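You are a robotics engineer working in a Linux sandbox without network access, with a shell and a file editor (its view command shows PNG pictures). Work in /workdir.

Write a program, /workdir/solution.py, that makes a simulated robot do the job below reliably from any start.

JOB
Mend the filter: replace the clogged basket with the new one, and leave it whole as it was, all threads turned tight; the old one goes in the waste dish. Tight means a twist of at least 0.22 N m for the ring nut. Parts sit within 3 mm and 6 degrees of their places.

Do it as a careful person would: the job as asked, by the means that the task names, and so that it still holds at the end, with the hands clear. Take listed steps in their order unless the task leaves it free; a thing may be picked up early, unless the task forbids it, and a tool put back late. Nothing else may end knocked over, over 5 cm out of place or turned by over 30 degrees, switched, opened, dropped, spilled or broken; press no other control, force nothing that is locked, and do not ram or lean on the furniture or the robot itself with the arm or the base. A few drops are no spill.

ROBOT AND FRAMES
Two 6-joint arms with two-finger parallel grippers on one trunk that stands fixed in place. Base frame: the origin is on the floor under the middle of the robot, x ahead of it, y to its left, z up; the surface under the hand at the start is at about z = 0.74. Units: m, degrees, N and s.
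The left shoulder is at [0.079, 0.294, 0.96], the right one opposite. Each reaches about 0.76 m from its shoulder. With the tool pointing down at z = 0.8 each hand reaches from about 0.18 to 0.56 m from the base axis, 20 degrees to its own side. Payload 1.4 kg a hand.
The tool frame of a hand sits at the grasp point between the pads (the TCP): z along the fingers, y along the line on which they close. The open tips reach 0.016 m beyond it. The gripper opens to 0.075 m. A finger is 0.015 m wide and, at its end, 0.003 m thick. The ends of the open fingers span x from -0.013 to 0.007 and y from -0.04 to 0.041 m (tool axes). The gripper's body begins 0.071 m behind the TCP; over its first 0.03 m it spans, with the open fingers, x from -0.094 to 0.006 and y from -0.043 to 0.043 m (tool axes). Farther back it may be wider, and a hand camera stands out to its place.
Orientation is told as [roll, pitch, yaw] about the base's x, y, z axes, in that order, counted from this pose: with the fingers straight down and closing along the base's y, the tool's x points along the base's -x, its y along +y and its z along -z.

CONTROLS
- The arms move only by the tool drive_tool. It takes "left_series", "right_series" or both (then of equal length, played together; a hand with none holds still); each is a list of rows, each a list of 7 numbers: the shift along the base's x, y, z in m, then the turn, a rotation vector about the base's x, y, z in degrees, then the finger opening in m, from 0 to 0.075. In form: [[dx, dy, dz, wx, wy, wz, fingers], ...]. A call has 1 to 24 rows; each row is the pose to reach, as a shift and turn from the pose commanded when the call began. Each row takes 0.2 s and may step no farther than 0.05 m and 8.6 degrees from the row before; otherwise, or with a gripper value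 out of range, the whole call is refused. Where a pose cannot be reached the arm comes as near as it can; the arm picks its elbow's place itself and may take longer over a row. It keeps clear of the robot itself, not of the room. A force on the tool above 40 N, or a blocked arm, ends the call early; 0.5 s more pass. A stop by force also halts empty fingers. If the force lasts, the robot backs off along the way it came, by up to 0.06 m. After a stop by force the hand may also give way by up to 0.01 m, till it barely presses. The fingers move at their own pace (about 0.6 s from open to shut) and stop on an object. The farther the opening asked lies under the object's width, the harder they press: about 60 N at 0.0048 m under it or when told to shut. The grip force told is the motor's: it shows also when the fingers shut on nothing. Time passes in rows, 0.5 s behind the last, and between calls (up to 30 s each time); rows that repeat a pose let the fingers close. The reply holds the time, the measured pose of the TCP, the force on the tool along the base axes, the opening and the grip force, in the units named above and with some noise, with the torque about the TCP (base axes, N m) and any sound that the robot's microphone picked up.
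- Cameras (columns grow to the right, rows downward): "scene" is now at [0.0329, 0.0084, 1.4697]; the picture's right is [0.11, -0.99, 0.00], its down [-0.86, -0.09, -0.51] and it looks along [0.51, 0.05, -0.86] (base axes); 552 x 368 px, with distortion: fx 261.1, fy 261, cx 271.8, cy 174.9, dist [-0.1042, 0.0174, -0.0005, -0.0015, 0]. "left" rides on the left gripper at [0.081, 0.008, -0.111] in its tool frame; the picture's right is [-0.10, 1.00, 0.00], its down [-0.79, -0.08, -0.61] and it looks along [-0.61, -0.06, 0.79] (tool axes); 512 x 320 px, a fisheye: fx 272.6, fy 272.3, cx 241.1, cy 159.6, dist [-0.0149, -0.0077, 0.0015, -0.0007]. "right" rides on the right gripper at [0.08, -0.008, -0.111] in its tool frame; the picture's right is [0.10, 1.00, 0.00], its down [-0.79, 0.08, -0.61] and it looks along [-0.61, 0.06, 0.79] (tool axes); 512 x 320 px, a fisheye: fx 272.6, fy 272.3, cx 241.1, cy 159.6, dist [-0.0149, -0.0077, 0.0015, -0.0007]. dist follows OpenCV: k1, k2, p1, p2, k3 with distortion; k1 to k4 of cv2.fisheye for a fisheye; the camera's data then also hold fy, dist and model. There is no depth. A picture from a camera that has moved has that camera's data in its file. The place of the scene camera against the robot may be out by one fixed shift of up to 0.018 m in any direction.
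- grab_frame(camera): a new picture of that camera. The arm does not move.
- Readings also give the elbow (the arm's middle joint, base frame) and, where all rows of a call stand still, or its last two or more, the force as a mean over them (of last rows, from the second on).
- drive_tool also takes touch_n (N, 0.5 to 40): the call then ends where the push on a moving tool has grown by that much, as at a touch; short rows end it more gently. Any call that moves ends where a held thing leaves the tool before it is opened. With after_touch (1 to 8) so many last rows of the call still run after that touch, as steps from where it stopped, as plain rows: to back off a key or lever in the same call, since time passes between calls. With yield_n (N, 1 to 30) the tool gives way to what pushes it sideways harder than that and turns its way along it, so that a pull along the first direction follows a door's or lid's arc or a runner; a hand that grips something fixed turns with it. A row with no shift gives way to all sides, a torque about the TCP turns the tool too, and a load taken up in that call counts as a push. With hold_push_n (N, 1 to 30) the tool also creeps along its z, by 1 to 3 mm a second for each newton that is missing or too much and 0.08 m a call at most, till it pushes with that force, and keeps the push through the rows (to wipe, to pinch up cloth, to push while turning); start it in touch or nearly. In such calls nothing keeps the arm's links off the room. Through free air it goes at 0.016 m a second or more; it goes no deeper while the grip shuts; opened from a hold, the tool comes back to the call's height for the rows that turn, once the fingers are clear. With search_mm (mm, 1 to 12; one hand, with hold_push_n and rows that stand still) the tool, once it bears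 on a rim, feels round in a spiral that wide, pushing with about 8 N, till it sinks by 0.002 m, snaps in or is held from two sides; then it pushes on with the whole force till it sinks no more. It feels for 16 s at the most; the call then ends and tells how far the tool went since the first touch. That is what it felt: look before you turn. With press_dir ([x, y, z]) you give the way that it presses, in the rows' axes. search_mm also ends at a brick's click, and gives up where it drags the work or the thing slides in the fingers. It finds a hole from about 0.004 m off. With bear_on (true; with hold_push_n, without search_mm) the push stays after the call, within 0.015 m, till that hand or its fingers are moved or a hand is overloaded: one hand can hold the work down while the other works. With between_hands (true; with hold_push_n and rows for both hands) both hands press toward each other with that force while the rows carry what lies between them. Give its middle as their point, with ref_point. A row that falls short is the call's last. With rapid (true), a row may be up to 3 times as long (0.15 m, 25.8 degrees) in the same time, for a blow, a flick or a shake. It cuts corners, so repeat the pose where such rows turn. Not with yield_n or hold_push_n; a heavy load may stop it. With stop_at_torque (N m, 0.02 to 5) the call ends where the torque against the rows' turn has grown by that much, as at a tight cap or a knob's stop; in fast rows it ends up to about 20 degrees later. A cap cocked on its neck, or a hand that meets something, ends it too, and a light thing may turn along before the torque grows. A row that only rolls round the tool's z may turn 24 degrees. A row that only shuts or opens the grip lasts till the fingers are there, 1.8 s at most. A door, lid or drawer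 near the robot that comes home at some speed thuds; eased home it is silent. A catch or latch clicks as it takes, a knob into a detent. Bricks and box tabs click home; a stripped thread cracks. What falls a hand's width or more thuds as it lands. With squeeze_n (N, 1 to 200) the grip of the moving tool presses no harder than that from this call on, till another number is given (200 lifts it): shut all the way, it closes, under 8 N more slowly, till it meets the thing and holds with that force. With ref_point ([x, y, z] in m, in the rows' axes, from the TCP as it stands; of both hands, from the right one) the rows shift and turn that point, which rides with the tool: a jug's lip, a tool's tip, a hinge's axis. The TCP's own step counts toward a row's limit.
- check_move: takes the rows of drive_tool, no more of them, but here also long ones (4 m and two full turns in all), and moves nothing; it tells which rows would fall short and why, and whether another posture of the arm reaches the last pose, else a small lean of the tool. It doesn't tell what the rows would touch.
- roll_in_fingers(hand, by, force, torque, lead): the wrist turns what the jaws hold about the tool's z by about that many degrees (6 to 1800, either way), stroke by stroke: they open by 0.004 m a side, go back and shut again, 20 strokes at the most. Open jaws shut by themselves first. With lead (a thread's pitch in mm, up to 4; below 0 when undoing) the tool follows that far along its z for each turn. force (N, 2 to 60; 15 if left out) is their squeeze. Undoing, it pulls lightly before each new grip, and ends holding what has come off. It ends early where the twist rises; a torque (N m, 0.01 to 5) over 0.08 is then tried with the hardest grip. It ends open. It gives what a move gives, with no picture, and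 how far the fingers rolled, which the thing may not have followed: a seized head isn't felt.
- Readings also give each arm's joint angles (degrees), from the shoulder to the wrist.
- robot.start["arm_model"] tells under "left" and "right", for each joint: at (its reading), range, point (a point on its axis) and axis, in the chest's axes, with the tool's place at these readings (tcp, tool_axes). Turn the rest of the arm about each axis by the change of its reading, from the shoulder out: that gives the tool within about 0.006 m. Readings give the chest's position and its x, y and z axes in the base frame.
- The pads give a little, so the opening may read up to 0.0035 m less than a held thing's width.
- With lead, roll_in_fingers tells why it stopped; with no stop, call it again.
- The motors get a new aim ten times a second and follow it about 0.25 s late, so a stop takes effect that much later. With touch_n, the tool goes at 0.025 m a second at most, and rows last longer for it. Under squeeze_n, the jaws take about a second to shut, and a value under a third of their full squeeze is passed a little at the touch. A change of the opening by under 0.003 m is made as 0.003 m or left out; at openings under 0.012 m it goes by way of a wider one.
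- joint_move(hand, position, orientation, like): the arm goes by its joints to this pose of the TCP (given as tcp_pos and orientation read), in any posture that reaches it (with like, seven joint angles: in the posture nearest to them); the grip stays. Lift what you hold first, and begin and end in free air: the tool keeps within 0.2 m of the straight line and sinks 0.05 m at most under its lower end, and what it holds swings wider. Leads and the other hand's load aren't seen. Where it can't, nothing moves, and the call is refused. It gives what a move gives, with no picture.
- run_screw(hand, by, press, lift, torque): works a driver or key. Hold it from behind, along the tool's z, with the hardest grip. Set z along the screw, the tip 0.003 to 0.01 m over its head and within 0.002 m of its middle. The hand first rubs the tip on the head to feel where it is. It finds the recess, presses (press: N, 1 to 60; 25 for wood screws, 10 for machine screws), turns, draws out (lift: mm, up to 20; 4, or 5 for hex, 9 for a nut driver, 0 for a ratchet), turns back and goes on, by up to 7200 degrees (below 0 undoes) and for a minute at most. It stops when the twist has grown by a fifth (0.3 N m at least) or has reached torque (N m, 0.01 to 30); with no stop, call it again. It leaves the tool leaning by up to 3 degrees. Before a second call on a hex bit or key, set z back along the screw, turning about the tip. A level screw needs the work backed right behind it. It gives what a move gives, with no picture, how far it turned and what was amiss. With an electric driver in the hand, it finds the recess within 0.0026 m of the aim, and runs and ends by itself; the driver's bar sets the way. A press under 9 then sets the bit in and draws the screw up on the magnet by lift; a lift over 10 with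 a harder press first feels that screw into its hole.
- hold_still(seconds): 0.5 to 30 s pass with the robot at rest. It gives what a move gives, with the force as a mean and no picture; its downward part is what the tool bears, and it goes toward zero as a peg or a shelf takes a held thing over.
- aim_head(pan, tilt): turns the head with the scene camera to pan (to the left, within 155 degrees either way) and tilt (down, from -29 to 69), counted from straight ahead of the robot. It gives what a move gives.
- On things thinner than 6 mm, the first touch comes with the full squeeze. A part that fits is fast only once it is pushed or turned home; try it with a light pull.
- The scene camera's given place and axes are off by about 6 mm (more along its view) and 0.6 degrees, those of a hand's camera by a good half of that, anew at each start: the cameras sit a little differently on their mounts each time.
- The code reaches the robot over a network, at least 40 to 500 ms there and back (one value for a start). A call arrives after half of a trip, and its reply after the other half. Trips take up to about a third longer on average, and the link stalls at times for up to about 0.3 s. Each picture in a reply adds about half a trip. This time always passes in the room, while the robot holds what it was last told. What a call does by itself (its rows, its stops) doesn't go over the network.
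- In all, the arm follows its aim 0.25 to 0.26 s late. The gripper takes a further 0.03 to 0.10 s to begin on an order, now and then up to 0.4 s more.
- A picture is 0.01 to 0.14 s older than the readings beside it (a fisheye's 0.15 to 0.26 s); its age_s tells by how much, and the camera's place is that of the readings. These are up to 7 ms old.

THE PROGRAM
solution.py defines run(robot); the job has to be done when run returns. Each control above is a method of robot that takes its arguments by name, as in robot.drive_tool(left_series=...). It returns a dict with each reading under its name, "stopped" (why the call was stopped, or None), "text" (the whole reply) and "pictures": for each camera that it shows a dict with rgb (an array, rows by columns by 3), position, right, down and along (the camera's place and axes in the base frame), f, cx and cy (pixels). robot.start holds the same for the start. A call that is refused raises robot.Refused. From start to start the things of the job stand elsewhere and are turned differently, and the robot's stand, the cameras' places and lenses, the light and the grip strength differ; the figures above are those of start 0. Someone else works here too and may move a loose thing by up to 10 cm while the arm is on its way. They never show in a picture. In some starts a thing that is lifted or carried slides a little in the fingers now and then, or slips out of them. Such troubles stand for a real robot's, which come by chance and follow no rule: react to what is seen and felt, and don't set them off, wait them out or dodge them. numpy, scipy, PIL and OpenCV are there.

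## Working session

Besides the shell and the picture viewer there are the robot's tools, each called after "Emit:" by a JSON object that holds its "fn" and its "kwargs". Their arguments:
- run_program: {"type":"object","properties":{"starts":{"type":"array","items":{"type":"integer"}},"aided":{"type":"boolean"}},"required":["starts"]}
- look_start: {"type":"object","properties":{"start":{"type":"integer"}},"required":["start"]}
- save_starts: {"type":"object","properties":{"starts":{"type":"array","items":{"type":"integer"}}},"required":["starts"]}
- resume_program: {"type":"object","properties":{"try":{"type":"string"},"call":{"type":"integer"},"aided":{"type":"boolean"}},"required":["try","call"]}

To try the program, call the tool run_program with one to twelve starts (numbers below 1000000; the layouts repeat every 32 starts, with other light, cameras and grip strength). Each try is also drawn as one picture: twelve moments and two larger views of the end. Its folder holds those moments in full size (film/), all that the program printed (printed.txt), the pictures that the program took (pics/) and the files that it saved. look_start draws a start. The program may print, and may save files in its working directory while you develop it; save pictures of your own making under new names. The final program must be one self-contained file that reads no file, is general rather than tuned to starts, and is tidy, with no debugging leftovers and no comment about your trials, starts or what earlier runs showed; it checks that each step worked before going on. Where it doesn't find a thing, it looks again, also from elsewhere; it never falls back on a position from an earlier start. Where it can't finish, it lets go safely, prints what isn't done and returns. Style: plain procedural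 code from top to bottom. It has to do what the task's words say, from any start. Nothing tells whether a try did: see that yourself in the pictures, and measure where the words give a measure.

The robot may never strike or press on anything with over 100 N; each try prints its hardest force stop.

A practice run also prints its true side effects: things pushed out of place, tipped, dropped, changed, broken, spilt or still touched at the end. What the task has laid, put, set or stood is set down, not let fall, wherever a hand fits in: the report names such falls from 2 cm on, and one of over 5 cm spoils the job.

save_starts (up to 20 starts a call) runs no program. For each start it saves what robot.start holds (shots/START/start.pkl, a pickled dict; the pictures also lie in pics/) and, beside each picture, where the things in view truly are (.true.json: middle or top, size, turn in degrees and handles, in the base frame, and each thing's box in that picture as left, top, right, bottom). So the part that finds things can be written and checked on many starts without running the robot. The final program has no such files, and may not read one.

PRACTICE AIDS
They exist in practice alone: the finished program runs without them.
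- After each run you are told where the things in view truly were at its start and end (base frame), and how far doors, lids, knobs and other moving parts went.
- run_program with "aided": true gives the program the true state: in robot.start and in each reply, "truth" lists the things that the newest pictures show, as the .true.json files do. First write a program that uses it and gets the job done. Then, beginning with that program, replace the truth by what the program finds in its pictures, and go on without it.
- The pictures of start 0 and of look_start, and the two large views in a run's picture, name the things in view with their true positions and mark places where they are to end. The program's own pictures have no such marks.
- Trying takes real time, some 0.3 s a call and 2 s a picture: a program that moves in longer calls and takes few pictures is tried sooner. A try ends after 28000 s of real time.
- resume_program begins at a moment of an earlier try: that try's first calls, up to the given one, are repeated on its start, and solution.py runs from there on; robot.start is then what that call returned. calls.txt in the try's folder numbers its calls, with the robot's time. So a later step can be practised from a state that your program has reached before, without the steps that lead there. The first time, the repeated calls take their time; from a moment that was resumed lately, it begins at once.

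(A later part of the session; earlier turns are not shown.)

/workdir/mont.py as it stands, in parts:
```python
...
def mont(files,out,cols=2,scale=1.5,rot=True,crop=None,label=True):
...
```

Emit:
{"fn": "run_program", "kwargs": {"starts": [100,101,102,103,104,105,106,107,108,109,110,111]}}

```text
start 100: the program ran to its end; ended at 803 s after 548 calls; force stops 0; side effects: none; picture: runs/024_start100/film.png
truly, at the start (base frame, m): suction filter unit middle [0.513, 0.132, 0.783], turned -143.0 degrees; new basket middle [0.572, 0.335, 0.791], turned -35.0 degrees; coarse strainer middle [0.513, 0.132, 0.822], turned -143.0 degrees; splash cone middle [0.513, 0.132, 0.853], turned -143.0 degrees; filter dome middle [0.513, 0.132, 0.848], turned -143.0 degrees; ring nut middle [0.513, 0.132, 0.816], turned -143.0 degrees; waste dish top [0.513, -0.121, 0.746], turned -108.0 degrees; waste dish middle [0.513, -0.121, 0.753], turned -108.0 degrees; blue spares tray middle [0.561, 0.351, 0.745], turned -62.0 degrees
truly, at the end (base frame, m): suction filter unit middle [0.513, 0.132, 0.783], turned -143.0 degrees; new basket middle [0.513, 0.132, 0.821], turned -58.0 degrees; coarse strainer middle [0.513, 0.132, 0.822], turned -140.0 degrees; splash cone middle [0.513, 0.132, 0.853], turned -141.0 degrees; seal ring middle [0.513, 0.132, 0.817], turned -143.0 degrees; filter dome middle [0.513, 0.132, 0.848], turned -143.0 degrees; ring nut middle [0.513, 0.132, 0.816], turned -16.0 degrees; clogged basket middle [0.515, -0.123, 0.791], turned 175.0 degrees; waste dish top [0.513, -0.121, 0.746], turned -108.0 degrees; blue spares tray middle [0.561, 0.351, 0.745], turned -62.0 degrees
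The filter is mended.

start 101: the program ran to its end; ended at 726 s after 503 calls; force stops 0; side effects: none; picture: runs/024_start101/film.png
truly, at the start (base frame, m): suction filter unit middle [0.488, 0.094, 0.783], turned -82.0 degrees; new basket middle [0.504, 0.383, 0.791], turned 56.0 degrees; coarse strainer middle [0.488, 0.094, 0.822], turned -82.0 degrees; splash cone middle [0.488, 0.094, 0.853], turned -82.0 degrees; filter dome middle [0.488, 0.094, 0.848], turned -82.0 degrees; ring nut middle [0.488, 0.094, 0.816], turned -82.0 degrees; waste dish top [0.492, -0.102, 0.746], turned -57.0 degrees; waste dish middle [0.492, -0.102, 0.753], turned -57.0 degrees; blue spares tray middle [0.533, 0.4, 0.745], turned -105.0 degrees
truly, at the end (base frame, m): suction filter unit middle [0.488, 0.094, 0.783], turned -82.0 degrees; new basket middle [0.488, 0.094, 0.821], turned 19.0 degrees; coarse strainer middle [0.488, 0.094, 0.822], turned -88.0 degrees; splash cone middle [0.488, 0.094, 0.853], turned -83.0 degrees; filter dome middle [0.488, 0.094, 0.848], turned -82.0 degrees; ring nut middle [0.488, 0.094, 0.816], turned 46.0 degrees; clogged basket middle [0.481, -0.094, 0.791], turned -99.0 degrees; waste dish top [0.492, -0.102, 0.746], turned -57.0 degrees; blue spares tray middle [0.533, 0.4, 0.745], turned -105.0 degrees
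The filter is mended.

start 102: the program ran to its end; ended at 706 s after 473 calls; force stops 0; side effects: none; picture: runs/024_start102/film.png
truly, at the start (base frame, m): suction filter unit middle [0.486, 0.116, 0.783], turned -111.0 degrees; new basket middle [0.54, 0.403, 0.791], turned -133.0 degrees; coarse strainer middle [0.486, 0.116, 0.822], turned -111.0 degrees; splash cone middle [0.486, 0.116, 0.853], turned -111.0 degrees; filter dome middle [0.486, 0.116, 0.848], turned -111.0 degrees; ring nut middle [0.486, 0.116, 0.816], turned -111.0 degrees; waste dish top [0.465, -0.104, 0.746], turned -88.0 degrees; waste dish middle [0.465, -0.104, 0.753], turned -88.0 degrees; blue spares tray middle [0.526, 0.4, 0.745], turned -88.0 degrees
truly, at the end (base frame, m): suction filter unit middle [0.485, 0.116, 0.783], turned -112.0 degrees; new basket middle [0.486, 0.116, 0.821], turned -168.0 degrees; coarse strainer middle [0.486, 0.116, 0.822], turned -111.0 degrees; splash cone middle [0.485, 0.116, 0.853], turned -110.0 degrees; filter dome middle [0.485, 0.116, 0.848], turned -112.0 degrees; ring nut middle [0.485, 0.116, 0.816], turned -58.0 degrees; clogged basket middle [0.468, -0.105, 0.791], turned -133.0 degrees; waste dish top [0.465, -0.104, 0.746], turned -88.0 degrees; blue spares tray middle [0.526, 0.4, 0.745], turned -88.0 degrees
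The filter is mended.

start 103: the program ran to its end; ended at 951 s after 499 calls; force stops 0; side effects: none; picture: runs/024_start103/film.png
truly, at the start (base frame, m): suction filter unit middle [0.54, 0.166, 0.783], turned -119.0 degrees; new basket middle [0.46, 0.346, 0.791], turned -56.0 degrees; coarse strainer middle [0.54, 0.166, 0.822], turned -119.0 degrees; splash cone middle [0.54, 0.166, 0.853], turned -119.0 degrees; filter dome middle [0.54, 0.166, 0.848], turned -119.0 degrees; ring nut middle [0.54, 0.166, 0.816], turned -119.0 degrees; waste dish top [0.474, -0.07, 0.746], turned -115.0 degrees; waste dish middle [0.474, -0.07, 0.753], turned -115.0 degrees; blue spares tray middle [0.476, 0.378, 0.745], turned -100.0 degrees
truly, at the end (base frame, m): suction filter unit middle [0.54, 0.166, 0.783], turned -119.0 degrees; new basket middle [0.54, 0.165, 0.821], turned -85.0 degrees; coarse strainer middle [0.54, 0.166, 0.822], turned -125.0 degrees; splash cone middle [0.539, 0.166, 0.853], turned -127.0 degrees; filter dome middle [0.539, 0.166, 0.848], turned -119.0 degrees; ring nut middle [0.54, 0.166, 0.816], turned -57.0 degrees; clogged basket middle [0.473, -0.071, 0.791], turned -145.0 degrees; waste dish top [0.474, -0.07, 0.746], turned -115.0 degrees; blue spares tray middle [0.476, 0.378, 0.745], turned -100.0 degrees
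Trying again: the ring nut is not where it was.
The filter is mended.

start 104: the program ran to its end; ended at 798 s after 520 calls; force stops 0; side effects: none; picture: runs/024_start104/film.png
truly, at the start (base frame, m): suction filter unit middle [0.511, 0.084, 0.783], turned -87.0 degrees; new basket middle [0.495, 0.34, 0.791], turned 102.0 degrees; coarse strainer middle [0.511, 0.084, 0.822], turned -87.0 degrees; splash cone middle [0.511, 0.084, 0.853], turned -87.0 degrees; filter dome middle [0.511, 0.084, 0.848], turned -87.0 degrees; ring nut middle [0.511, 0.084, 0.816], turned -87.0 degrees; waste dish top [0.569, -0.089, 0.746], turned -96.0 degrees; blue spares tray middle [0.478, 0.371, 0.745], turned -75.0 degrees; waste dish middle [0.569, -0.089, 0.753], turned -96.0 degrees
truly, at the end (base frame, m): suction filter unit middle [0.511, 0.084, 0.783], turned -87.0 degrees; new basket middle [0.511, 0.084, 0.821], turned 75.0 degrees; coarse strainer middle [0.511, 0.084, 0.822], turned -95.0 degrees; splash cone middle [0.511, 0.084, 0.853], turned -93.0 degrees; filter dome middle [0.511, 0.084, 0.848], turned -87.0 degrees; ring nut middle [0.511, 0.084, 0.816], turned -36.0 degrees; clogged basket middle [0.568, -0.091, 0.791], turned -118.0 degrees; waste dish top [0.569, -0.089, 0.746], turned -96.0 degrees; blue spares tray middle [0.478, 0.371, 0.745], turned -75.0 degrees
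The filter is mended.

start 105: the program ran to its end; ended at 428 s after 304 calls; force stops 0; side effects: none; picture: runs/024_start105/film.png
truly, at the start (base frame, m): suction filter unit middle [0.509, 0.018, 0.783], turned -109.0 degrees; new basket middle [0.377, 0.306, 0.791], turned 27.0 degrees; coarse strainer middle [0.509, 0.018, 0.822], turned -109.0 degrees; splash cone middle [0.509, 0.018, 0.853], turned -109.0 degrees; filter dome middle [0.509, 0.018, 0.848], turned -109.0 degrees; ring nut middle [0.509, 0.018, 0.816], turned -109.0 degrees; waste dish top [0.368, -0.201, 0.746], turned -97.0 degrees; waste dish middle [0.368, -0.201, 0.753], turned -97.0 degrees; blue spares tray middle [0.394, 0.277, 0.745], turned -81.0 degrees
truly, at the end (base frame, m): suction filter unit middle [0.509, 0.018, 0.783], turned -109.0 degrees; new basket middle [0.377, 0.306, 0.791], turned 27.0 degrees; coarse strainer middle [0.5, 0.184, 0.762], turned -91.0 degrees; splash cone middle [0.369, 0.452, 0.75], turned -49.0 degrees; seal ring middle [0.509, 0.018, 0.817], turned -109.0 degrees; filter dome middle [0.393, 0.559, 0.767], turned -39.0 degrees; ring nut middle [0.472, 0.455, 0.751], turned 88.0 degrees; clogged basket middle [0.564, 0.438, 0.785], turned -62.0 degrees; waste dish top [0.368, -0.201, 0.746], turned -97.0 degrees; blue spares tray middle [0.394, 0.277, 0.745], turned -81.0 degrees; waste dish middle [0.368, -0.201, 0.753], turned -97.0 degrees
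Stopped: there is no room for the clogged basket. Still to do: change the baskets, put the filter together, tighten the ring nut.

start 106: the program ran to its end; ended at 847 s after 559 calls; force stops 0; side effects: none; picture: runs/024_start106/film.png
truly, at the start (base frame, m): suction filter unit middle [0.444, 0.17, 0.783], turned -81.0 degrees; new basket middle [0.494, 0.307, 0.791], turned -44.0 degrees; coarse strainer middle [0.444, 0.17, 0.822], turned -81.0 degrees; splash cone middle [0.444, 0.17, 0.853], turned -81.0 degrees; filter dome middle [0.444, 0.17, 0.848], turned -81.0 degrees; ring nut middle [0.444, 0.17, 0.816], turned -81.0 degrees; waste dish top [0.553, -0.174, 0.746], turned -101.0 degrees; waste dish middle [0.553, -0.174, 0.753], turned -101.0 degrees; blue spares tray middle [0.503, 0.346, 0.745], turned -70.0 degrees
truly, at the end (base frame, m): suction filter unit middle [0.444, 0.17, 0.783], turned -81.0 degrees; new basket middle [0.444, 0.17, 0.821], turned -64.0 degrees; coarse strainer middle [0.444, 0.17, 0.822], turned -85.0 degrees; splash cone middle [0.444, 0.17, 0.853], turned -83.0 degrees; filter dome middle [0.443, 0.17, 0.848], turned -81.0 degrees; ring nut middle [0.444, 0.17, 0.816], turned 57.0 degrees; clogged basket middle [0.553, -0.176, 0.791], turned -120.0 degrees; waste dish top [0.553, -0.174, 0.746], turned -101.0 degrees; blue spares tray middle [0.503, 0.346, 0.745], turned -70.0 degrees
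Trying again: the clogged basket slipped out of the fingers.
The filter is mended.

start 107: the program ran to its end; ended at 700 s after 510 calls; force stops 0; side effects: none; picture: runs/024_start107/film.png
truly, at the start (base frame, m): suction filter unit middle [0.535, 0.248, 0.783], turned -132.0 degrees; new basket middle [0.473, 0.417, 0.791], turned 56.0 degrees; coarse strainer middle [0.535, 0.248, 0.822], turned -132.0 degrees; splash cone middle [0.535, 0.248, 0.853], turned -132.0 degrees; filter dome middle [0.535, 0.248, 0.848], turned -132.0 degrees; ring nut middle [0.535, 0.248, 0.816], turned -132.0 degrees; waste dish top [0.469, -0.021, 0.746], turned -59.0 degrees; waste dish middle [0.469, -0.021, 0.753], turned -59.0 degrees; blue spares tray middle [0.449, 0.443, 0.745], turned -62.0 degrees
truly, at the end (base frame, m): suction filter unit middle [0.535, 0.248, 0.783], turned -132.0 degrees; new basket middle [0.535, 0.248, 0.821], turned 35.0 degrees; coarse strainer middle [0.535, 0.248, 0.822], turned -125.0 degrees; splash cone middle [0.535, 0.248, 0.853], turned -131.0 degrees; filter dome middle [0.535, 0.248, 0.848], turned -129.0 degrees; ring nut middle [0.535, 0.248, 0.816], turned -70.0 degrees; clogged basket middle [0.468, -0.027, 0.791], turned -166.0 degrees; waste dish top [0.469, -0.021, 0.746], turned -59.0 degrees; blue spares tray middle [0.449, 0.443, 0.745], turned -62.0 degrees
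The filter is mended.

start 108: the program ran to its end; ended at 833 s after 551 calls; force stops 0; side effects: none; picture: runs/024_start108/film.png
truly, at the start (base frame, m): suction filter unit middle [0.506, 0.069, 0.783], turned -139.0 degrees; new basket middle [0.608, 0.353, 0.791], turned -32.0 degrees; coarse strainer middle [0.506, 0.069, 0.822], turned -139.0 degrees; splash cone middle [0.506, 0.069, 0.853], turned -139.0 degrees; filter dome middle [0.506, 0.069, 0.848], turned -139.0 degrees; ring nut middle [0.506, 0.069, 0.816], turned -139.0 degrees; waste dish top [0.617, -0.145, 0.746], turned -69.0 degrees; blue spares tray middle [0.619, 0.32, 0.745], turned -66.0 degrees; waste dish middle [0.617, -0.145, 0.753], turned -69.0 degrees
truly, at the end (base frame, m): suction filter unit middle [0.506, 0.069, 0.783], turned -139.0 degrees; new basket middle [0.507, 0.069, 0.821], turned -65.0 degrees; coarse strainer middle [0.507, 0.069, 0.822], turned -139.0 degrees; splash cone middle [0.507, 0.069, 0.853], turned -139.0 degrees; filter dome middle [0.506, 0.069, 0.848], turned -139.0 degrees; ring nut middle [0.506, 0.069, 0.816], turned -16.0 degrees; clogged basket middle [0.608, -0.148, 0.791], turned -169.0 degrees; waste dish top [0.617, -0.145, 0.746], turned -69.0 degrees
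Trying again: the ring nut is not where it was.
The filter is mended.

start 109: the program ran to its end; ended at 937 s after 551 calls; force stops 0; side effects: none; picture: runs/024_start109/film.png
truly, at the start (base frame, m): suction filter unit middle [0.496, 0.03, 0.783], turned -116.0 degrees; new basket middle [0.434, 0.26, 0.791], turned -78.0 degrees; coarse strainer middle [0.496, 0.03, 0.822], turned -116.0 degrees; splash cone middle [0.496, 0.03, 0.853], turned -116.0 degrees; filter dome middle [0.496, 0.03, 0.848], turned -116.0 degrees; ring nut middle [0.496, 0.03, 0.816], turned -116.0 degrees; waste dish top [0.419, -0.261, 0.746], turned -124.0 degrees; waste dish middle [0.419, -0.261, 0.753], turned -124.0 degrees; blue spares tray middle [0.425, 0.242, 0.745], turned -73.0 degrees
truly, at the end (base frame, m): suction filter unit middle [0.496, 0.03, 0.783], turned -116.0 degrees; new basket middle [0.496, 0.029, 0.821], turned -103.0 degrees; coarse strainer middle [0.496, 0.03, 0.822], turned -116.0 degrees; splash cone middle [0.496, 0.029, 0.853], turned -111.0 degrees; filter dome middle [0.495, 0.03, 0.848], turned -115.0 degrees; ring nut middle [0.496, 0.03, 0.816], turned -62.0 degrees; clogged basket middle [0.417, -0.261, 0.791], turned -171.0 degrees; waste dish top [0.419, -0.261, 0.746], turned -124.0 degrees; waste dish middle [0.419, -0.261, 0.753], turned -124.0 degrees; blue spares tray middle [0.425, 0.242, 0.745], turned -73.0 degrees
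The filter is mended.

start 110: the program ran to its end; ended at 248 s after 146 calls; force stops 0; side effects: none; picture: runs/024_start110/film.png
truly, at the start (base frame, m): suction filter unit middle [0.506, 0.029, 0.783], turned -140.0 degrees; new basket middle [0.487, 0.263, 0.791], turned 51.0 degrees; coarse strainer middle [0.506, 0.029, 0.822], turned -140.0 degrees; splash cone middle [0.506, 0.029, 0.853], turned -140.0 degrees; filter dome middle [0.506, 0.029, 0.848], turned -140.0 degrees; ring nut middle [0.506, 0.029, 0.816], turned -140.0 degrees; waste dish top [0.512, -0.199, 0.746], turned -89.0 degrees; waste dish middle [0.512, -0.199, 0.753], turned -89.0 degrees; blue spares tray middle [0.484, 0.297, 0.745], turned -62.0 degrees
truly, at the end (base frame, m): suction filter unit middle [0.489, 0.029, 0.783], turned -107.0 degrees; new basket middle [0.487, 0.263, 0.791], turned 51.0 degrees; coarse strainer middle [0.489, 0.029, 0.822], turned -108.0 degrees; splash cone middle [0.49, 0.029, 0.853], turned -108.0 degrees; seal ring middle [0.49, 0.029, 0.817], turned -106.0 degrees; filter dome middle [0.489, 0.029, 0.848], turned -106.0 degrees; ring nut middle [0.489, 0.029, 0.822], turned -121.0 degrees; clogged basket middle [0.489, 0.029, 0.821], turned -108.0 degrees; waste dish top [0.512, -0.199, 0.746], turned -89.0 degrees; blue spares tray middle [0.484, 0.297, 0.745], turned -62.0 degrees; waste dish middle [0.512, -0.199, 0.753], turned -89.0 degrees
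Trying again: the filter unit is not where it was.
Trying again: the filter unit is not where it was.
Trying again: the filter unit is not where it was.
Trying again: the filter unit is not where it was.
Trying again: the filter unit is not where it was.
Trying again: the filter unit is not where it was.
Trying again: the filter unit is not where it was.
Stopped: the filter unit is not where it was. Still to do: open the filter, change the baskets, put the filter together, tighten the ring nut.

start 111: the program ran to its end; ended at 765 s after 514 calls; force stops 0; side effects: none; picture: runs/024_start111/film.png
truly, at the start (base frame, m): suction filter unit middle [0.494, 0.152, 0.783], turned -96.0 degrees; new basket middle [0.477, 0.361, 0.791], turned -50.0 degrees; coarse strainer middle [0.494, 0.152, 0.822], turned -96.0 degrees; splash cone middle [0.494, 0.152, 0.853], turned -97.0 degrees; filter dome middle [0.494, 0.152, 0.848], turned -96.0 degrees; ring nut middle [0.494, 0.152, 0.816], turned -96.0 degrees; waste dish top [0.495, -0.125, 0.746], turned -85.0 degrees; waste dish middle [0.495, -0.125, 0.753], turned -85.0 degrees; blue spares tray middle [0.465, 0.372, 0.745], turned -117.0 degrees
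truly, at the end (base frame, m): suction filter unit middle [0.494, 0.152, 0.783], turned -96.0 degrees; new basket middle [0.494, 0.151, 0.821], turned -76.0 degrees; coarse strainer middle [0.494, 0.152, 0.822], turned -92.0 degrees; splash cone middle [0.494, 0.151, 0.853], turned -90.0 degrees; filter dome middle [0.494, 0.152, 0.848], turned -97.0 degrees; ring nut middle [0.494, 0.152, 0.816], turned -37.0 degrees; clogged basket middle [0.495, -0.128, 0.791], turned -124.0 degrees; waste dish top [0.495, -0.125, 0.746], turned -85.0 degrees; blue spares tray middle [0.465, 0.372, 0.745], turned -117.0 degrees
The filter is mended.
```

```bash
cd /workdir && ./mk
```

```text
(no output)
```

Emit:
{"fn": "run_program", "kwargs": {"starts": [105,110], "aided": true}}

```text
start 105: the program ran to its end; ended at 448 s after 321 calls; force stops 0; side effects: none; picture: runs/025_start105/film.png
truly, at the start (base frame, m): suction filter unit middle [0.509, 0.018, 0.783], turned -109.0 degrees; new basket middle [0.377, 0.306, 0.791], turned 27.0 degrees; coarse strainer middle [0.509, 0.018, 0.822], turned -109.0 degrees; splash cone middle [0.509, 0.018, 0.853], turned -109.0 degrees; filter dome middle [0.509, 0.018, 0.848], turned -109.0 degrees; ring nut middle [0.509, 0.018, 0.816], turned -109.0 degrees; waste dish top [0.368, -0.201, 0.746], turned -97.0 degrees; waste dish middle [0.368, -0.201, 0.753], turned -97.0 degrees; blue spares tray middle [0.394, 0.277, 0.745], turned -81.0 degrees
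truly, at the end (base frame, m): suction filter unit middle [0.509, 0.018, 0.783], turned -109.0 degrees; new basket middle [0.377, 0.306, 0.791], turned 27.0 degrees; coarse strainer middle [0.501, 0.186, 0.762], turned -90.0 degrees; splash cone middle [0.37, 0.45, 0.75], turned -48.0 degrees; seal ring middle [0.509, 0.019, 0.817], turned -108.0 degrees; filter dome middle [0.396, 0.559, 0.767], turned -39.0 degrees; ring nut middle [0.473, 0.456, 0.751], turned 89.0 degrees; clogged basket middle [0.563, 0.436, 0.785], turned -62.0 degrees; waste dish top [0.368, -0.201, 0.746], turned -97.0 degrees; blue spares tray middle [0.394, 0.277, 0.745], turned -81.0 degrees; waste dish middle [0.368, -0.201, 0.753], turned -97.0 degrees
Stopped: there is no room for the clogged basket. Still to do: change the baskets, put the filter together, tighten the ring nut.

start 110: the program ran to its end; ended at 782 s after 573 calls; force stops 0; side effects: none; picture: runs/025_start110/film.png
truly, at the start (base frame, m): suction filter unit middle [0.506, 0.029, 0.783], turned -140.0 degrees; new basket middle [0.487, 0.263, 0.791], turned 51.0 degrees; coarse strainer middle [0.506, 0.029, 0.822], turned -140.0 degrees; splash cone middle [0.506, 0.029, 0.853], turned -140.0 degrees; filter dome middle [0.506, 0.029, 0.848], turned -140.0 degrees; ring nut middle [0.506, 0.029, 0.816], turned -140.0 degrees; waste dish top [0.512, -0.199, 0.746], turned -89.0 degrees; waste dish middle [0.512, -0.199, 0.753], turned -89.0 degrees; blue spares tray middle [0.484, 0.297, 0.745], turned -62.0 degrees
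truly, at the end (base frame, m): suction filter unit middle [0.506, 0.03, 0.783], turned -140.0 degrees; new basket middle [0.506, 0.029, 0.821], turned 22.0 degrees; coarse strainer middle [0.506, 0.029, 0.822], turned -142.0 degrees; splash cone middle [0.506, 0.03, 0.853], turned -142.0 degrees; filter dome middle [0.506, 0.03, 0.848], turned -141.0 degrees; ring nut middle [0.506, 0.03, 0.816], turned -1.0 degrees; clogged basket middle [0.511, -0.201, 0.791], turned -177.0 degrees; waste dish top [0.512, -0.199, 0.746], turned -89.0 degrees; blue spares tray middle [0.484, 0.297, 0.745], turned -62.0 degrees; waste dish middle [0.512, -0.199, 0.753], turned -89.0 degrees
The filter is mended.
```

View /workdir/runs/024_start110/film.png

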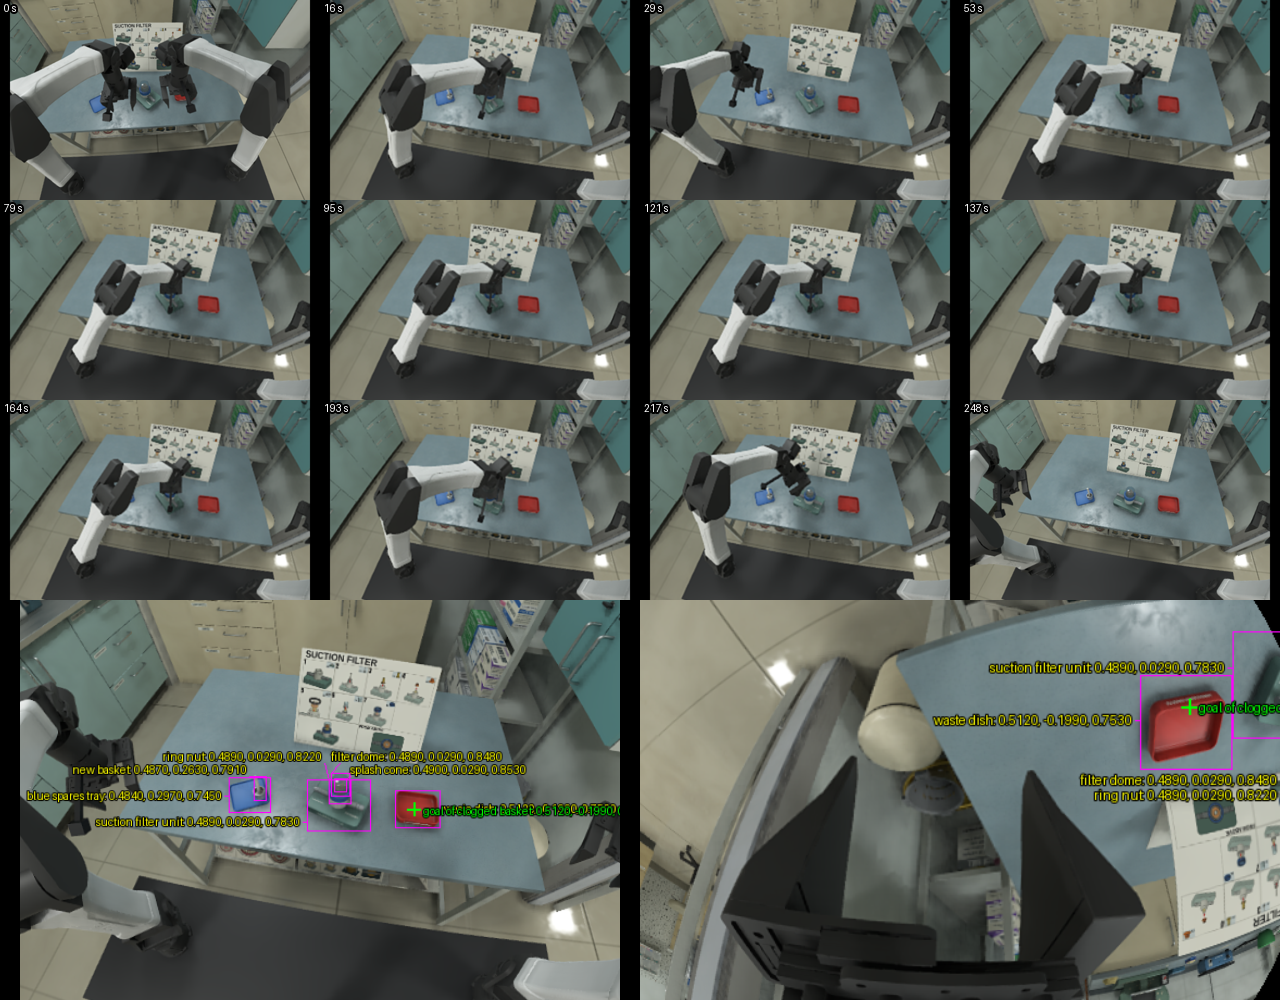

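```bash
cd /workdir; ls runs/024_start110/ | tr '\n' ' '; ls runs/024_start110/pics | grep left.png | tr '\n' ' '; echo; awk '{printf "%s:%s%s ", $1,$2,substr($4,1,1)}' runs/024_start110/calls.txt | cut -c1-2500; python3 - <<'EOF'
import glob,cv2
from mont import mont
f=sorted(glob.glob('runs/024_start110/pics/*left.png'))
print(len(f))
ims=[]
for x in f[8:38]:
    im=cv2.imread(x)[::-1,::-1][60:320,110:430].copy(); cv2.putText(im,x[-12:-9],(3,20),0,0.7,(0,255,255),2); ims.append(im)
mont(ims,'tmp/a.png',6,0.8,rot=False)
EOF
```

```text
calls.txt film film.png pics printed.txt solution.py 000_left.png 001_left.png 009_left.png 012_left.png 014_left.png 017_left.png 019_left.png 022_left.png 026_left.png 028_left.png 031_left.png 037_left.png 042_left.png 046_left.png 051_left.png 055_left.png 059_left.png 065_left.png 069_left.png 073_left.png 077_left.png 081_left.png 085_left.png 089_left.png 096_left.png 101_left.png 102_left.png 105_left.png 108_left.png 110_left.png 112_left.png 113_left.png 116_left.png 119_left.png 121_left.png 123_left.png 124_left.png 127_left.png 130_left.png 132_left.png 134_left.png 135_left.png 138_left.png 140_left.png 143_left.png 145_left.png 146_left.png 149_left.png 151_left.png 153_left.png 156_left.png 157_left.png 160_left.png 162_left.png 164_left.png 166_left.png 167_left.png 
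1:0.0g 2:0.2g 3:4.2d 4:8.2d 5:9.4a 6:9.4g 7:13.8d 8:13.9g 9:16.1d 10:16.2g 11:19.3d 12:19.3g 13:23.0d 14:23.0g 15:26.4d 16:26.5g 17:28.7d 18:28.7g 19:40.9c 20:43.6d 21:43.7g 22:45.3d 23:45.4g 24:46.8d 25:46.9g 26:47.7d 27:48.5d 28:53.1d 29:56.1d 30:56.1g 31:57.0d 32:62.2d 33:65.2d 34:65.2g 35:70.2d 36:73.1d 37:73.2g 38:74.1d 39:78.9d 40:81.8d 41:81.9g 42:86.8d 43:89.8d 44:89.8g 45:94.8d 46:97.8d 47:97.8g 48:98.7d 49:99.5d 50:104.5d 51:108.3d 52:108.3g 53:113.2d 54:116.2d 55:116.3g 56:121.0d 57:124.4d 58:124.5g 59:129.4d 60:132.3d 61:132.4g 62:137.3d 63:140.1d 64:140.1g 65:145.1d 66:148.1d 67:148.1g 68:153.0d 69:156.4d 70:156.5g 71:157.3d 72:158.1d 73:158.9d 74:163.9d 75:166.8d 76:166.9g 77:167.8d 78:172.5d 79:175.5d 80:175.6g 81:175.7g 82:178.2d 83:180.2d 84:180.3g 85:182.6d 86:182.6g 87:185.7d 88:185.8g 89:187.0d 90:187.1g 91:187.2g 92:188.5d 93:190.7d 94:190.8g 95:193.1d 96:193.1g 97:196.2d 98:196.3g 99:197.6d 100:197.6g 101:197.7g 102:199.0d 103:201.2d 104:201.2g 105:203.6d 106:203.7g 107:206.8d 108:206.8g 109:208.1d 110:208.2g 111:208.3g 112:209.6d 113:211.8d 114:211.8g 115:214.1d 116:214.1g 117:217.2d 118:217.3g 119:218.6d 120:218.6g 121:218.7g 122:220.2d 123:222.4d 124:222.4g 125:224.7d 126:224.8g 127:227.8d 128:227.9g 129:229.2d 130:229.2g 131:229.3g 132:230.7d 133:232.8d 134:232.9g 135:235.2d 136:235.2g 137:238.3d 138:238.3g 139:239.6d 140:239.7g 141:239.8g 142:240.9d 143:242.2d 144:245.8d 145:246.8d 146:247.5d 
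57
```

View /workdir/tmp/a.png

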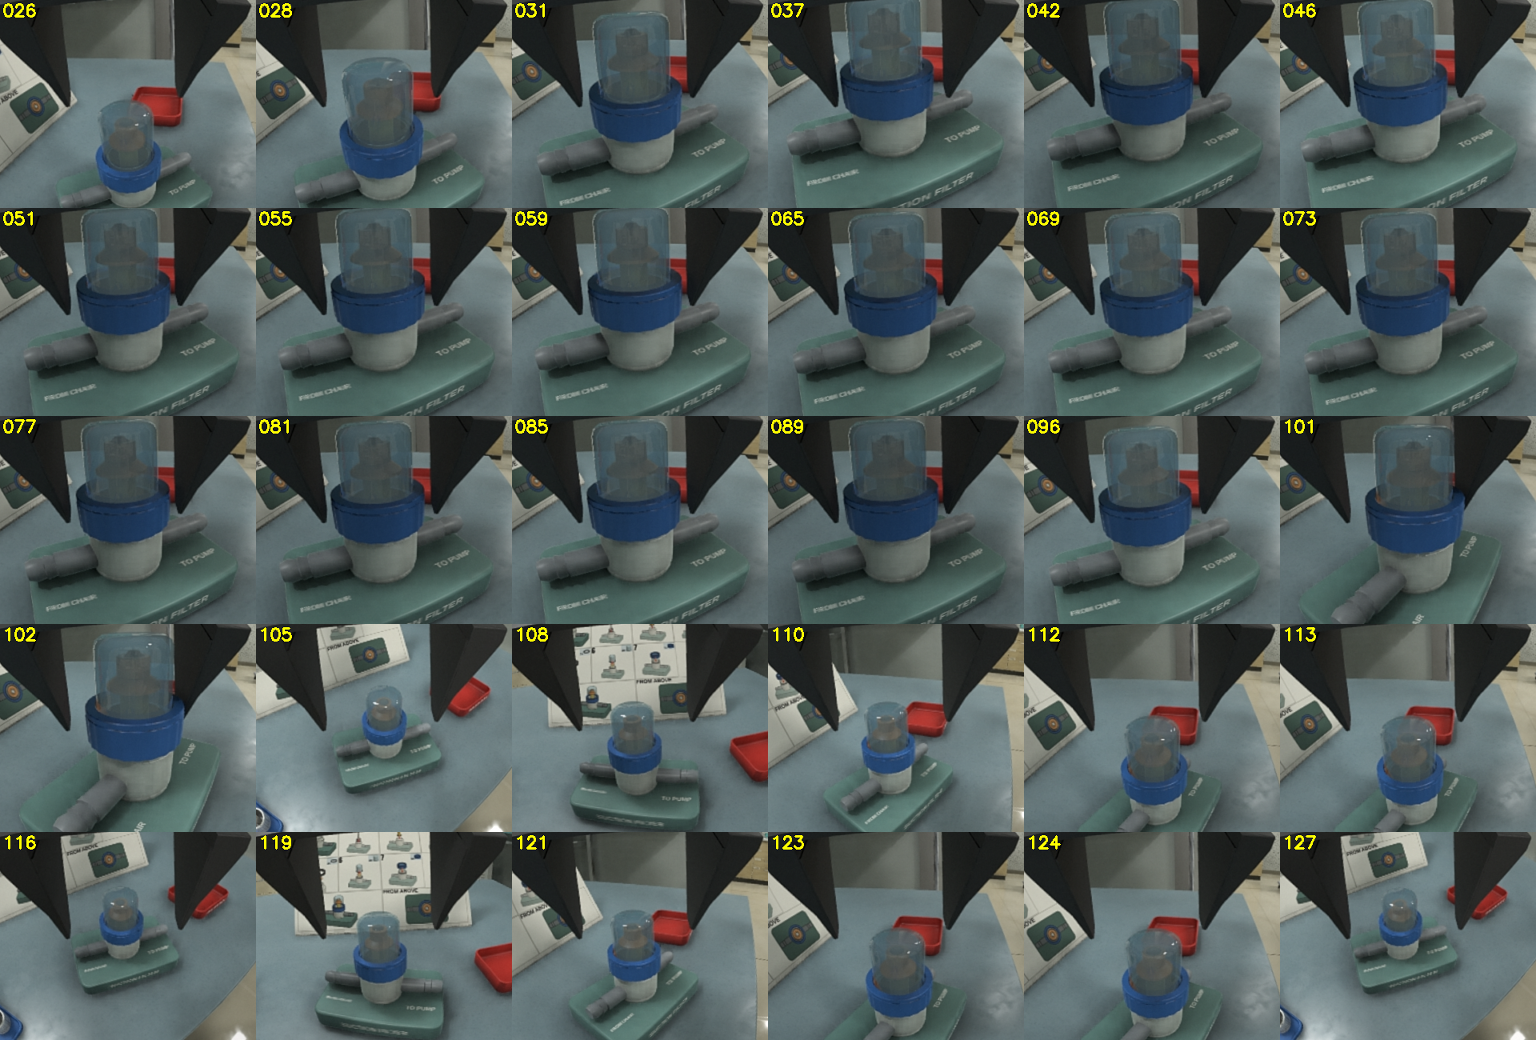

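```bash
cd /workdir && ls && wc -l src/*.py && cat fin mk lg
```

```text
__pycache__
cal.py
core.py
dev.py
drops.py
exp1.py
exp10.py
exp11.py
exp12.py
exp13.py
exp14.py
exp15.py
exp16.py
exp2.py
exp3.py
exp4.py
exp5.py
exp6.py
exp7.py
exp8.py
exp9.py
fin
final.py
fit0.py
kin0.py
lastlooks.py
lg
lib0.py
looks.py
mk
mkr
mont.py
new1.py
pics
runs
shots
showfits.py
solution.py
src
start0
t1.py
t10.py
t11.py
t12.py
t13.py
t14.py
t15.py
t16.py
t17.py
t18.py
t19.py
t2.py
t20.py
t20b.py
t21.py
t3.py
t4.py
t5.py
t6.py
t7.py
t8.py
t9.py
tmp
top.py
unit0.py
vis0.py
   52 src/10_head.py
   74 src/15_shapes.py
  284 src/20_vision.py
  136 src/25_table.py
  232 src/30_arm.py
  258 src/35_plan.py
  272 src/40_handling.py
  170 src/45_fallen.py
  251 src/50_job.py
 1729 total
#!/usr/bin/env python3
import glob,re,ast,sys
src=''.join(open(f).read() for f in sorted(glob.glob('/workdir/src/*.py')))
out=[l for l in src.split('\n') if not re.match(r"\s*((log|tr|state|trace)\(|robot = Spy|look\((hand|left)\); tr\()",l)]
s='\n'.join(out).rstrip()+'\n'
open('/workdir/final.py','w').write(s)
if len(sys.argv)>1: open('/workdir/solution.py','w').write(s)
t=ast.parse(s); import builtins
defs={n.name for n in t.body if isinstance(n,(ast.FunctionDef,ast.ClassDef))}|{x.id for n in t.body if isinstance(n,ast.Assign) for x in ast.walk(n) if isinstance(x,ast.Name) and isinstance(x.ctx,ast.Store)}
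imps={(a.asname or a.name) for n in t.body if isinstance(n,(ast.Import,ast.ImportFrom)) for a in n.names}
used={x.id for x in ast.walk(t) if isinstance(x,ast.Name) and isinstance(x.ctx,ast.Load)}
print('unused globals',(defs|imps)-used)
for f in t.body:
    if isinstance(f,ast.FunctionDef):
        st={x.id for x in ast.walk(f) if isinstance(x,ast.Name) and isinstance(x.ctx,ast.Store)}|{x.arg for x in ast.walk(f) if isinstance(x,ast.arg)}|{x.name for x in ast.walk(f) if isinstance(x,(ast.ExceptHandler,ast.FunctionDef)) and x is not f and x.name}
        ld={x.id for x in ast.walk(f) if isinstance(x,ast.Name) and isinstance(x.ctx,ast.Load)}
        if st-ld-{'_'}: print(f.name,'unused',st-ld-{'_'})
        if ld-st-defs-imps-set(dir(builtins)): print(f.name,'UNDEFINED',ld-st-defs-imps-set(dir(builtins)))
        if st&defs: print(f.name,'shadows',st&defs)
print(len(out),'lines; long:',[i+1 for i,l in enumerate(out) if len(l)>120])
#!/bin/bash
cd /workdir; cat src/*.py > core.py; cat src/*.py dev.py "$@" > solution.py; python3 -m py_compile solution.py
#!/bin/bash
# lg RUN : the main events
grep -E "PLAN|DROP|AGAIN|FAILED|FOUND|TAKE|STAND|poses|changes|STOP|CAUGHT" runs/$1/log.txt | grep -vE "^\[1?[0-9]\] +(poses|FOUND)" | sed -E 's/([0-9]\.[0-9]{2})[0-9]+/\1/g; s/([0-9]{3})\.[0-9]+/\1/g; s/ +/ /g' | cut -c1-${2:-170}
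```

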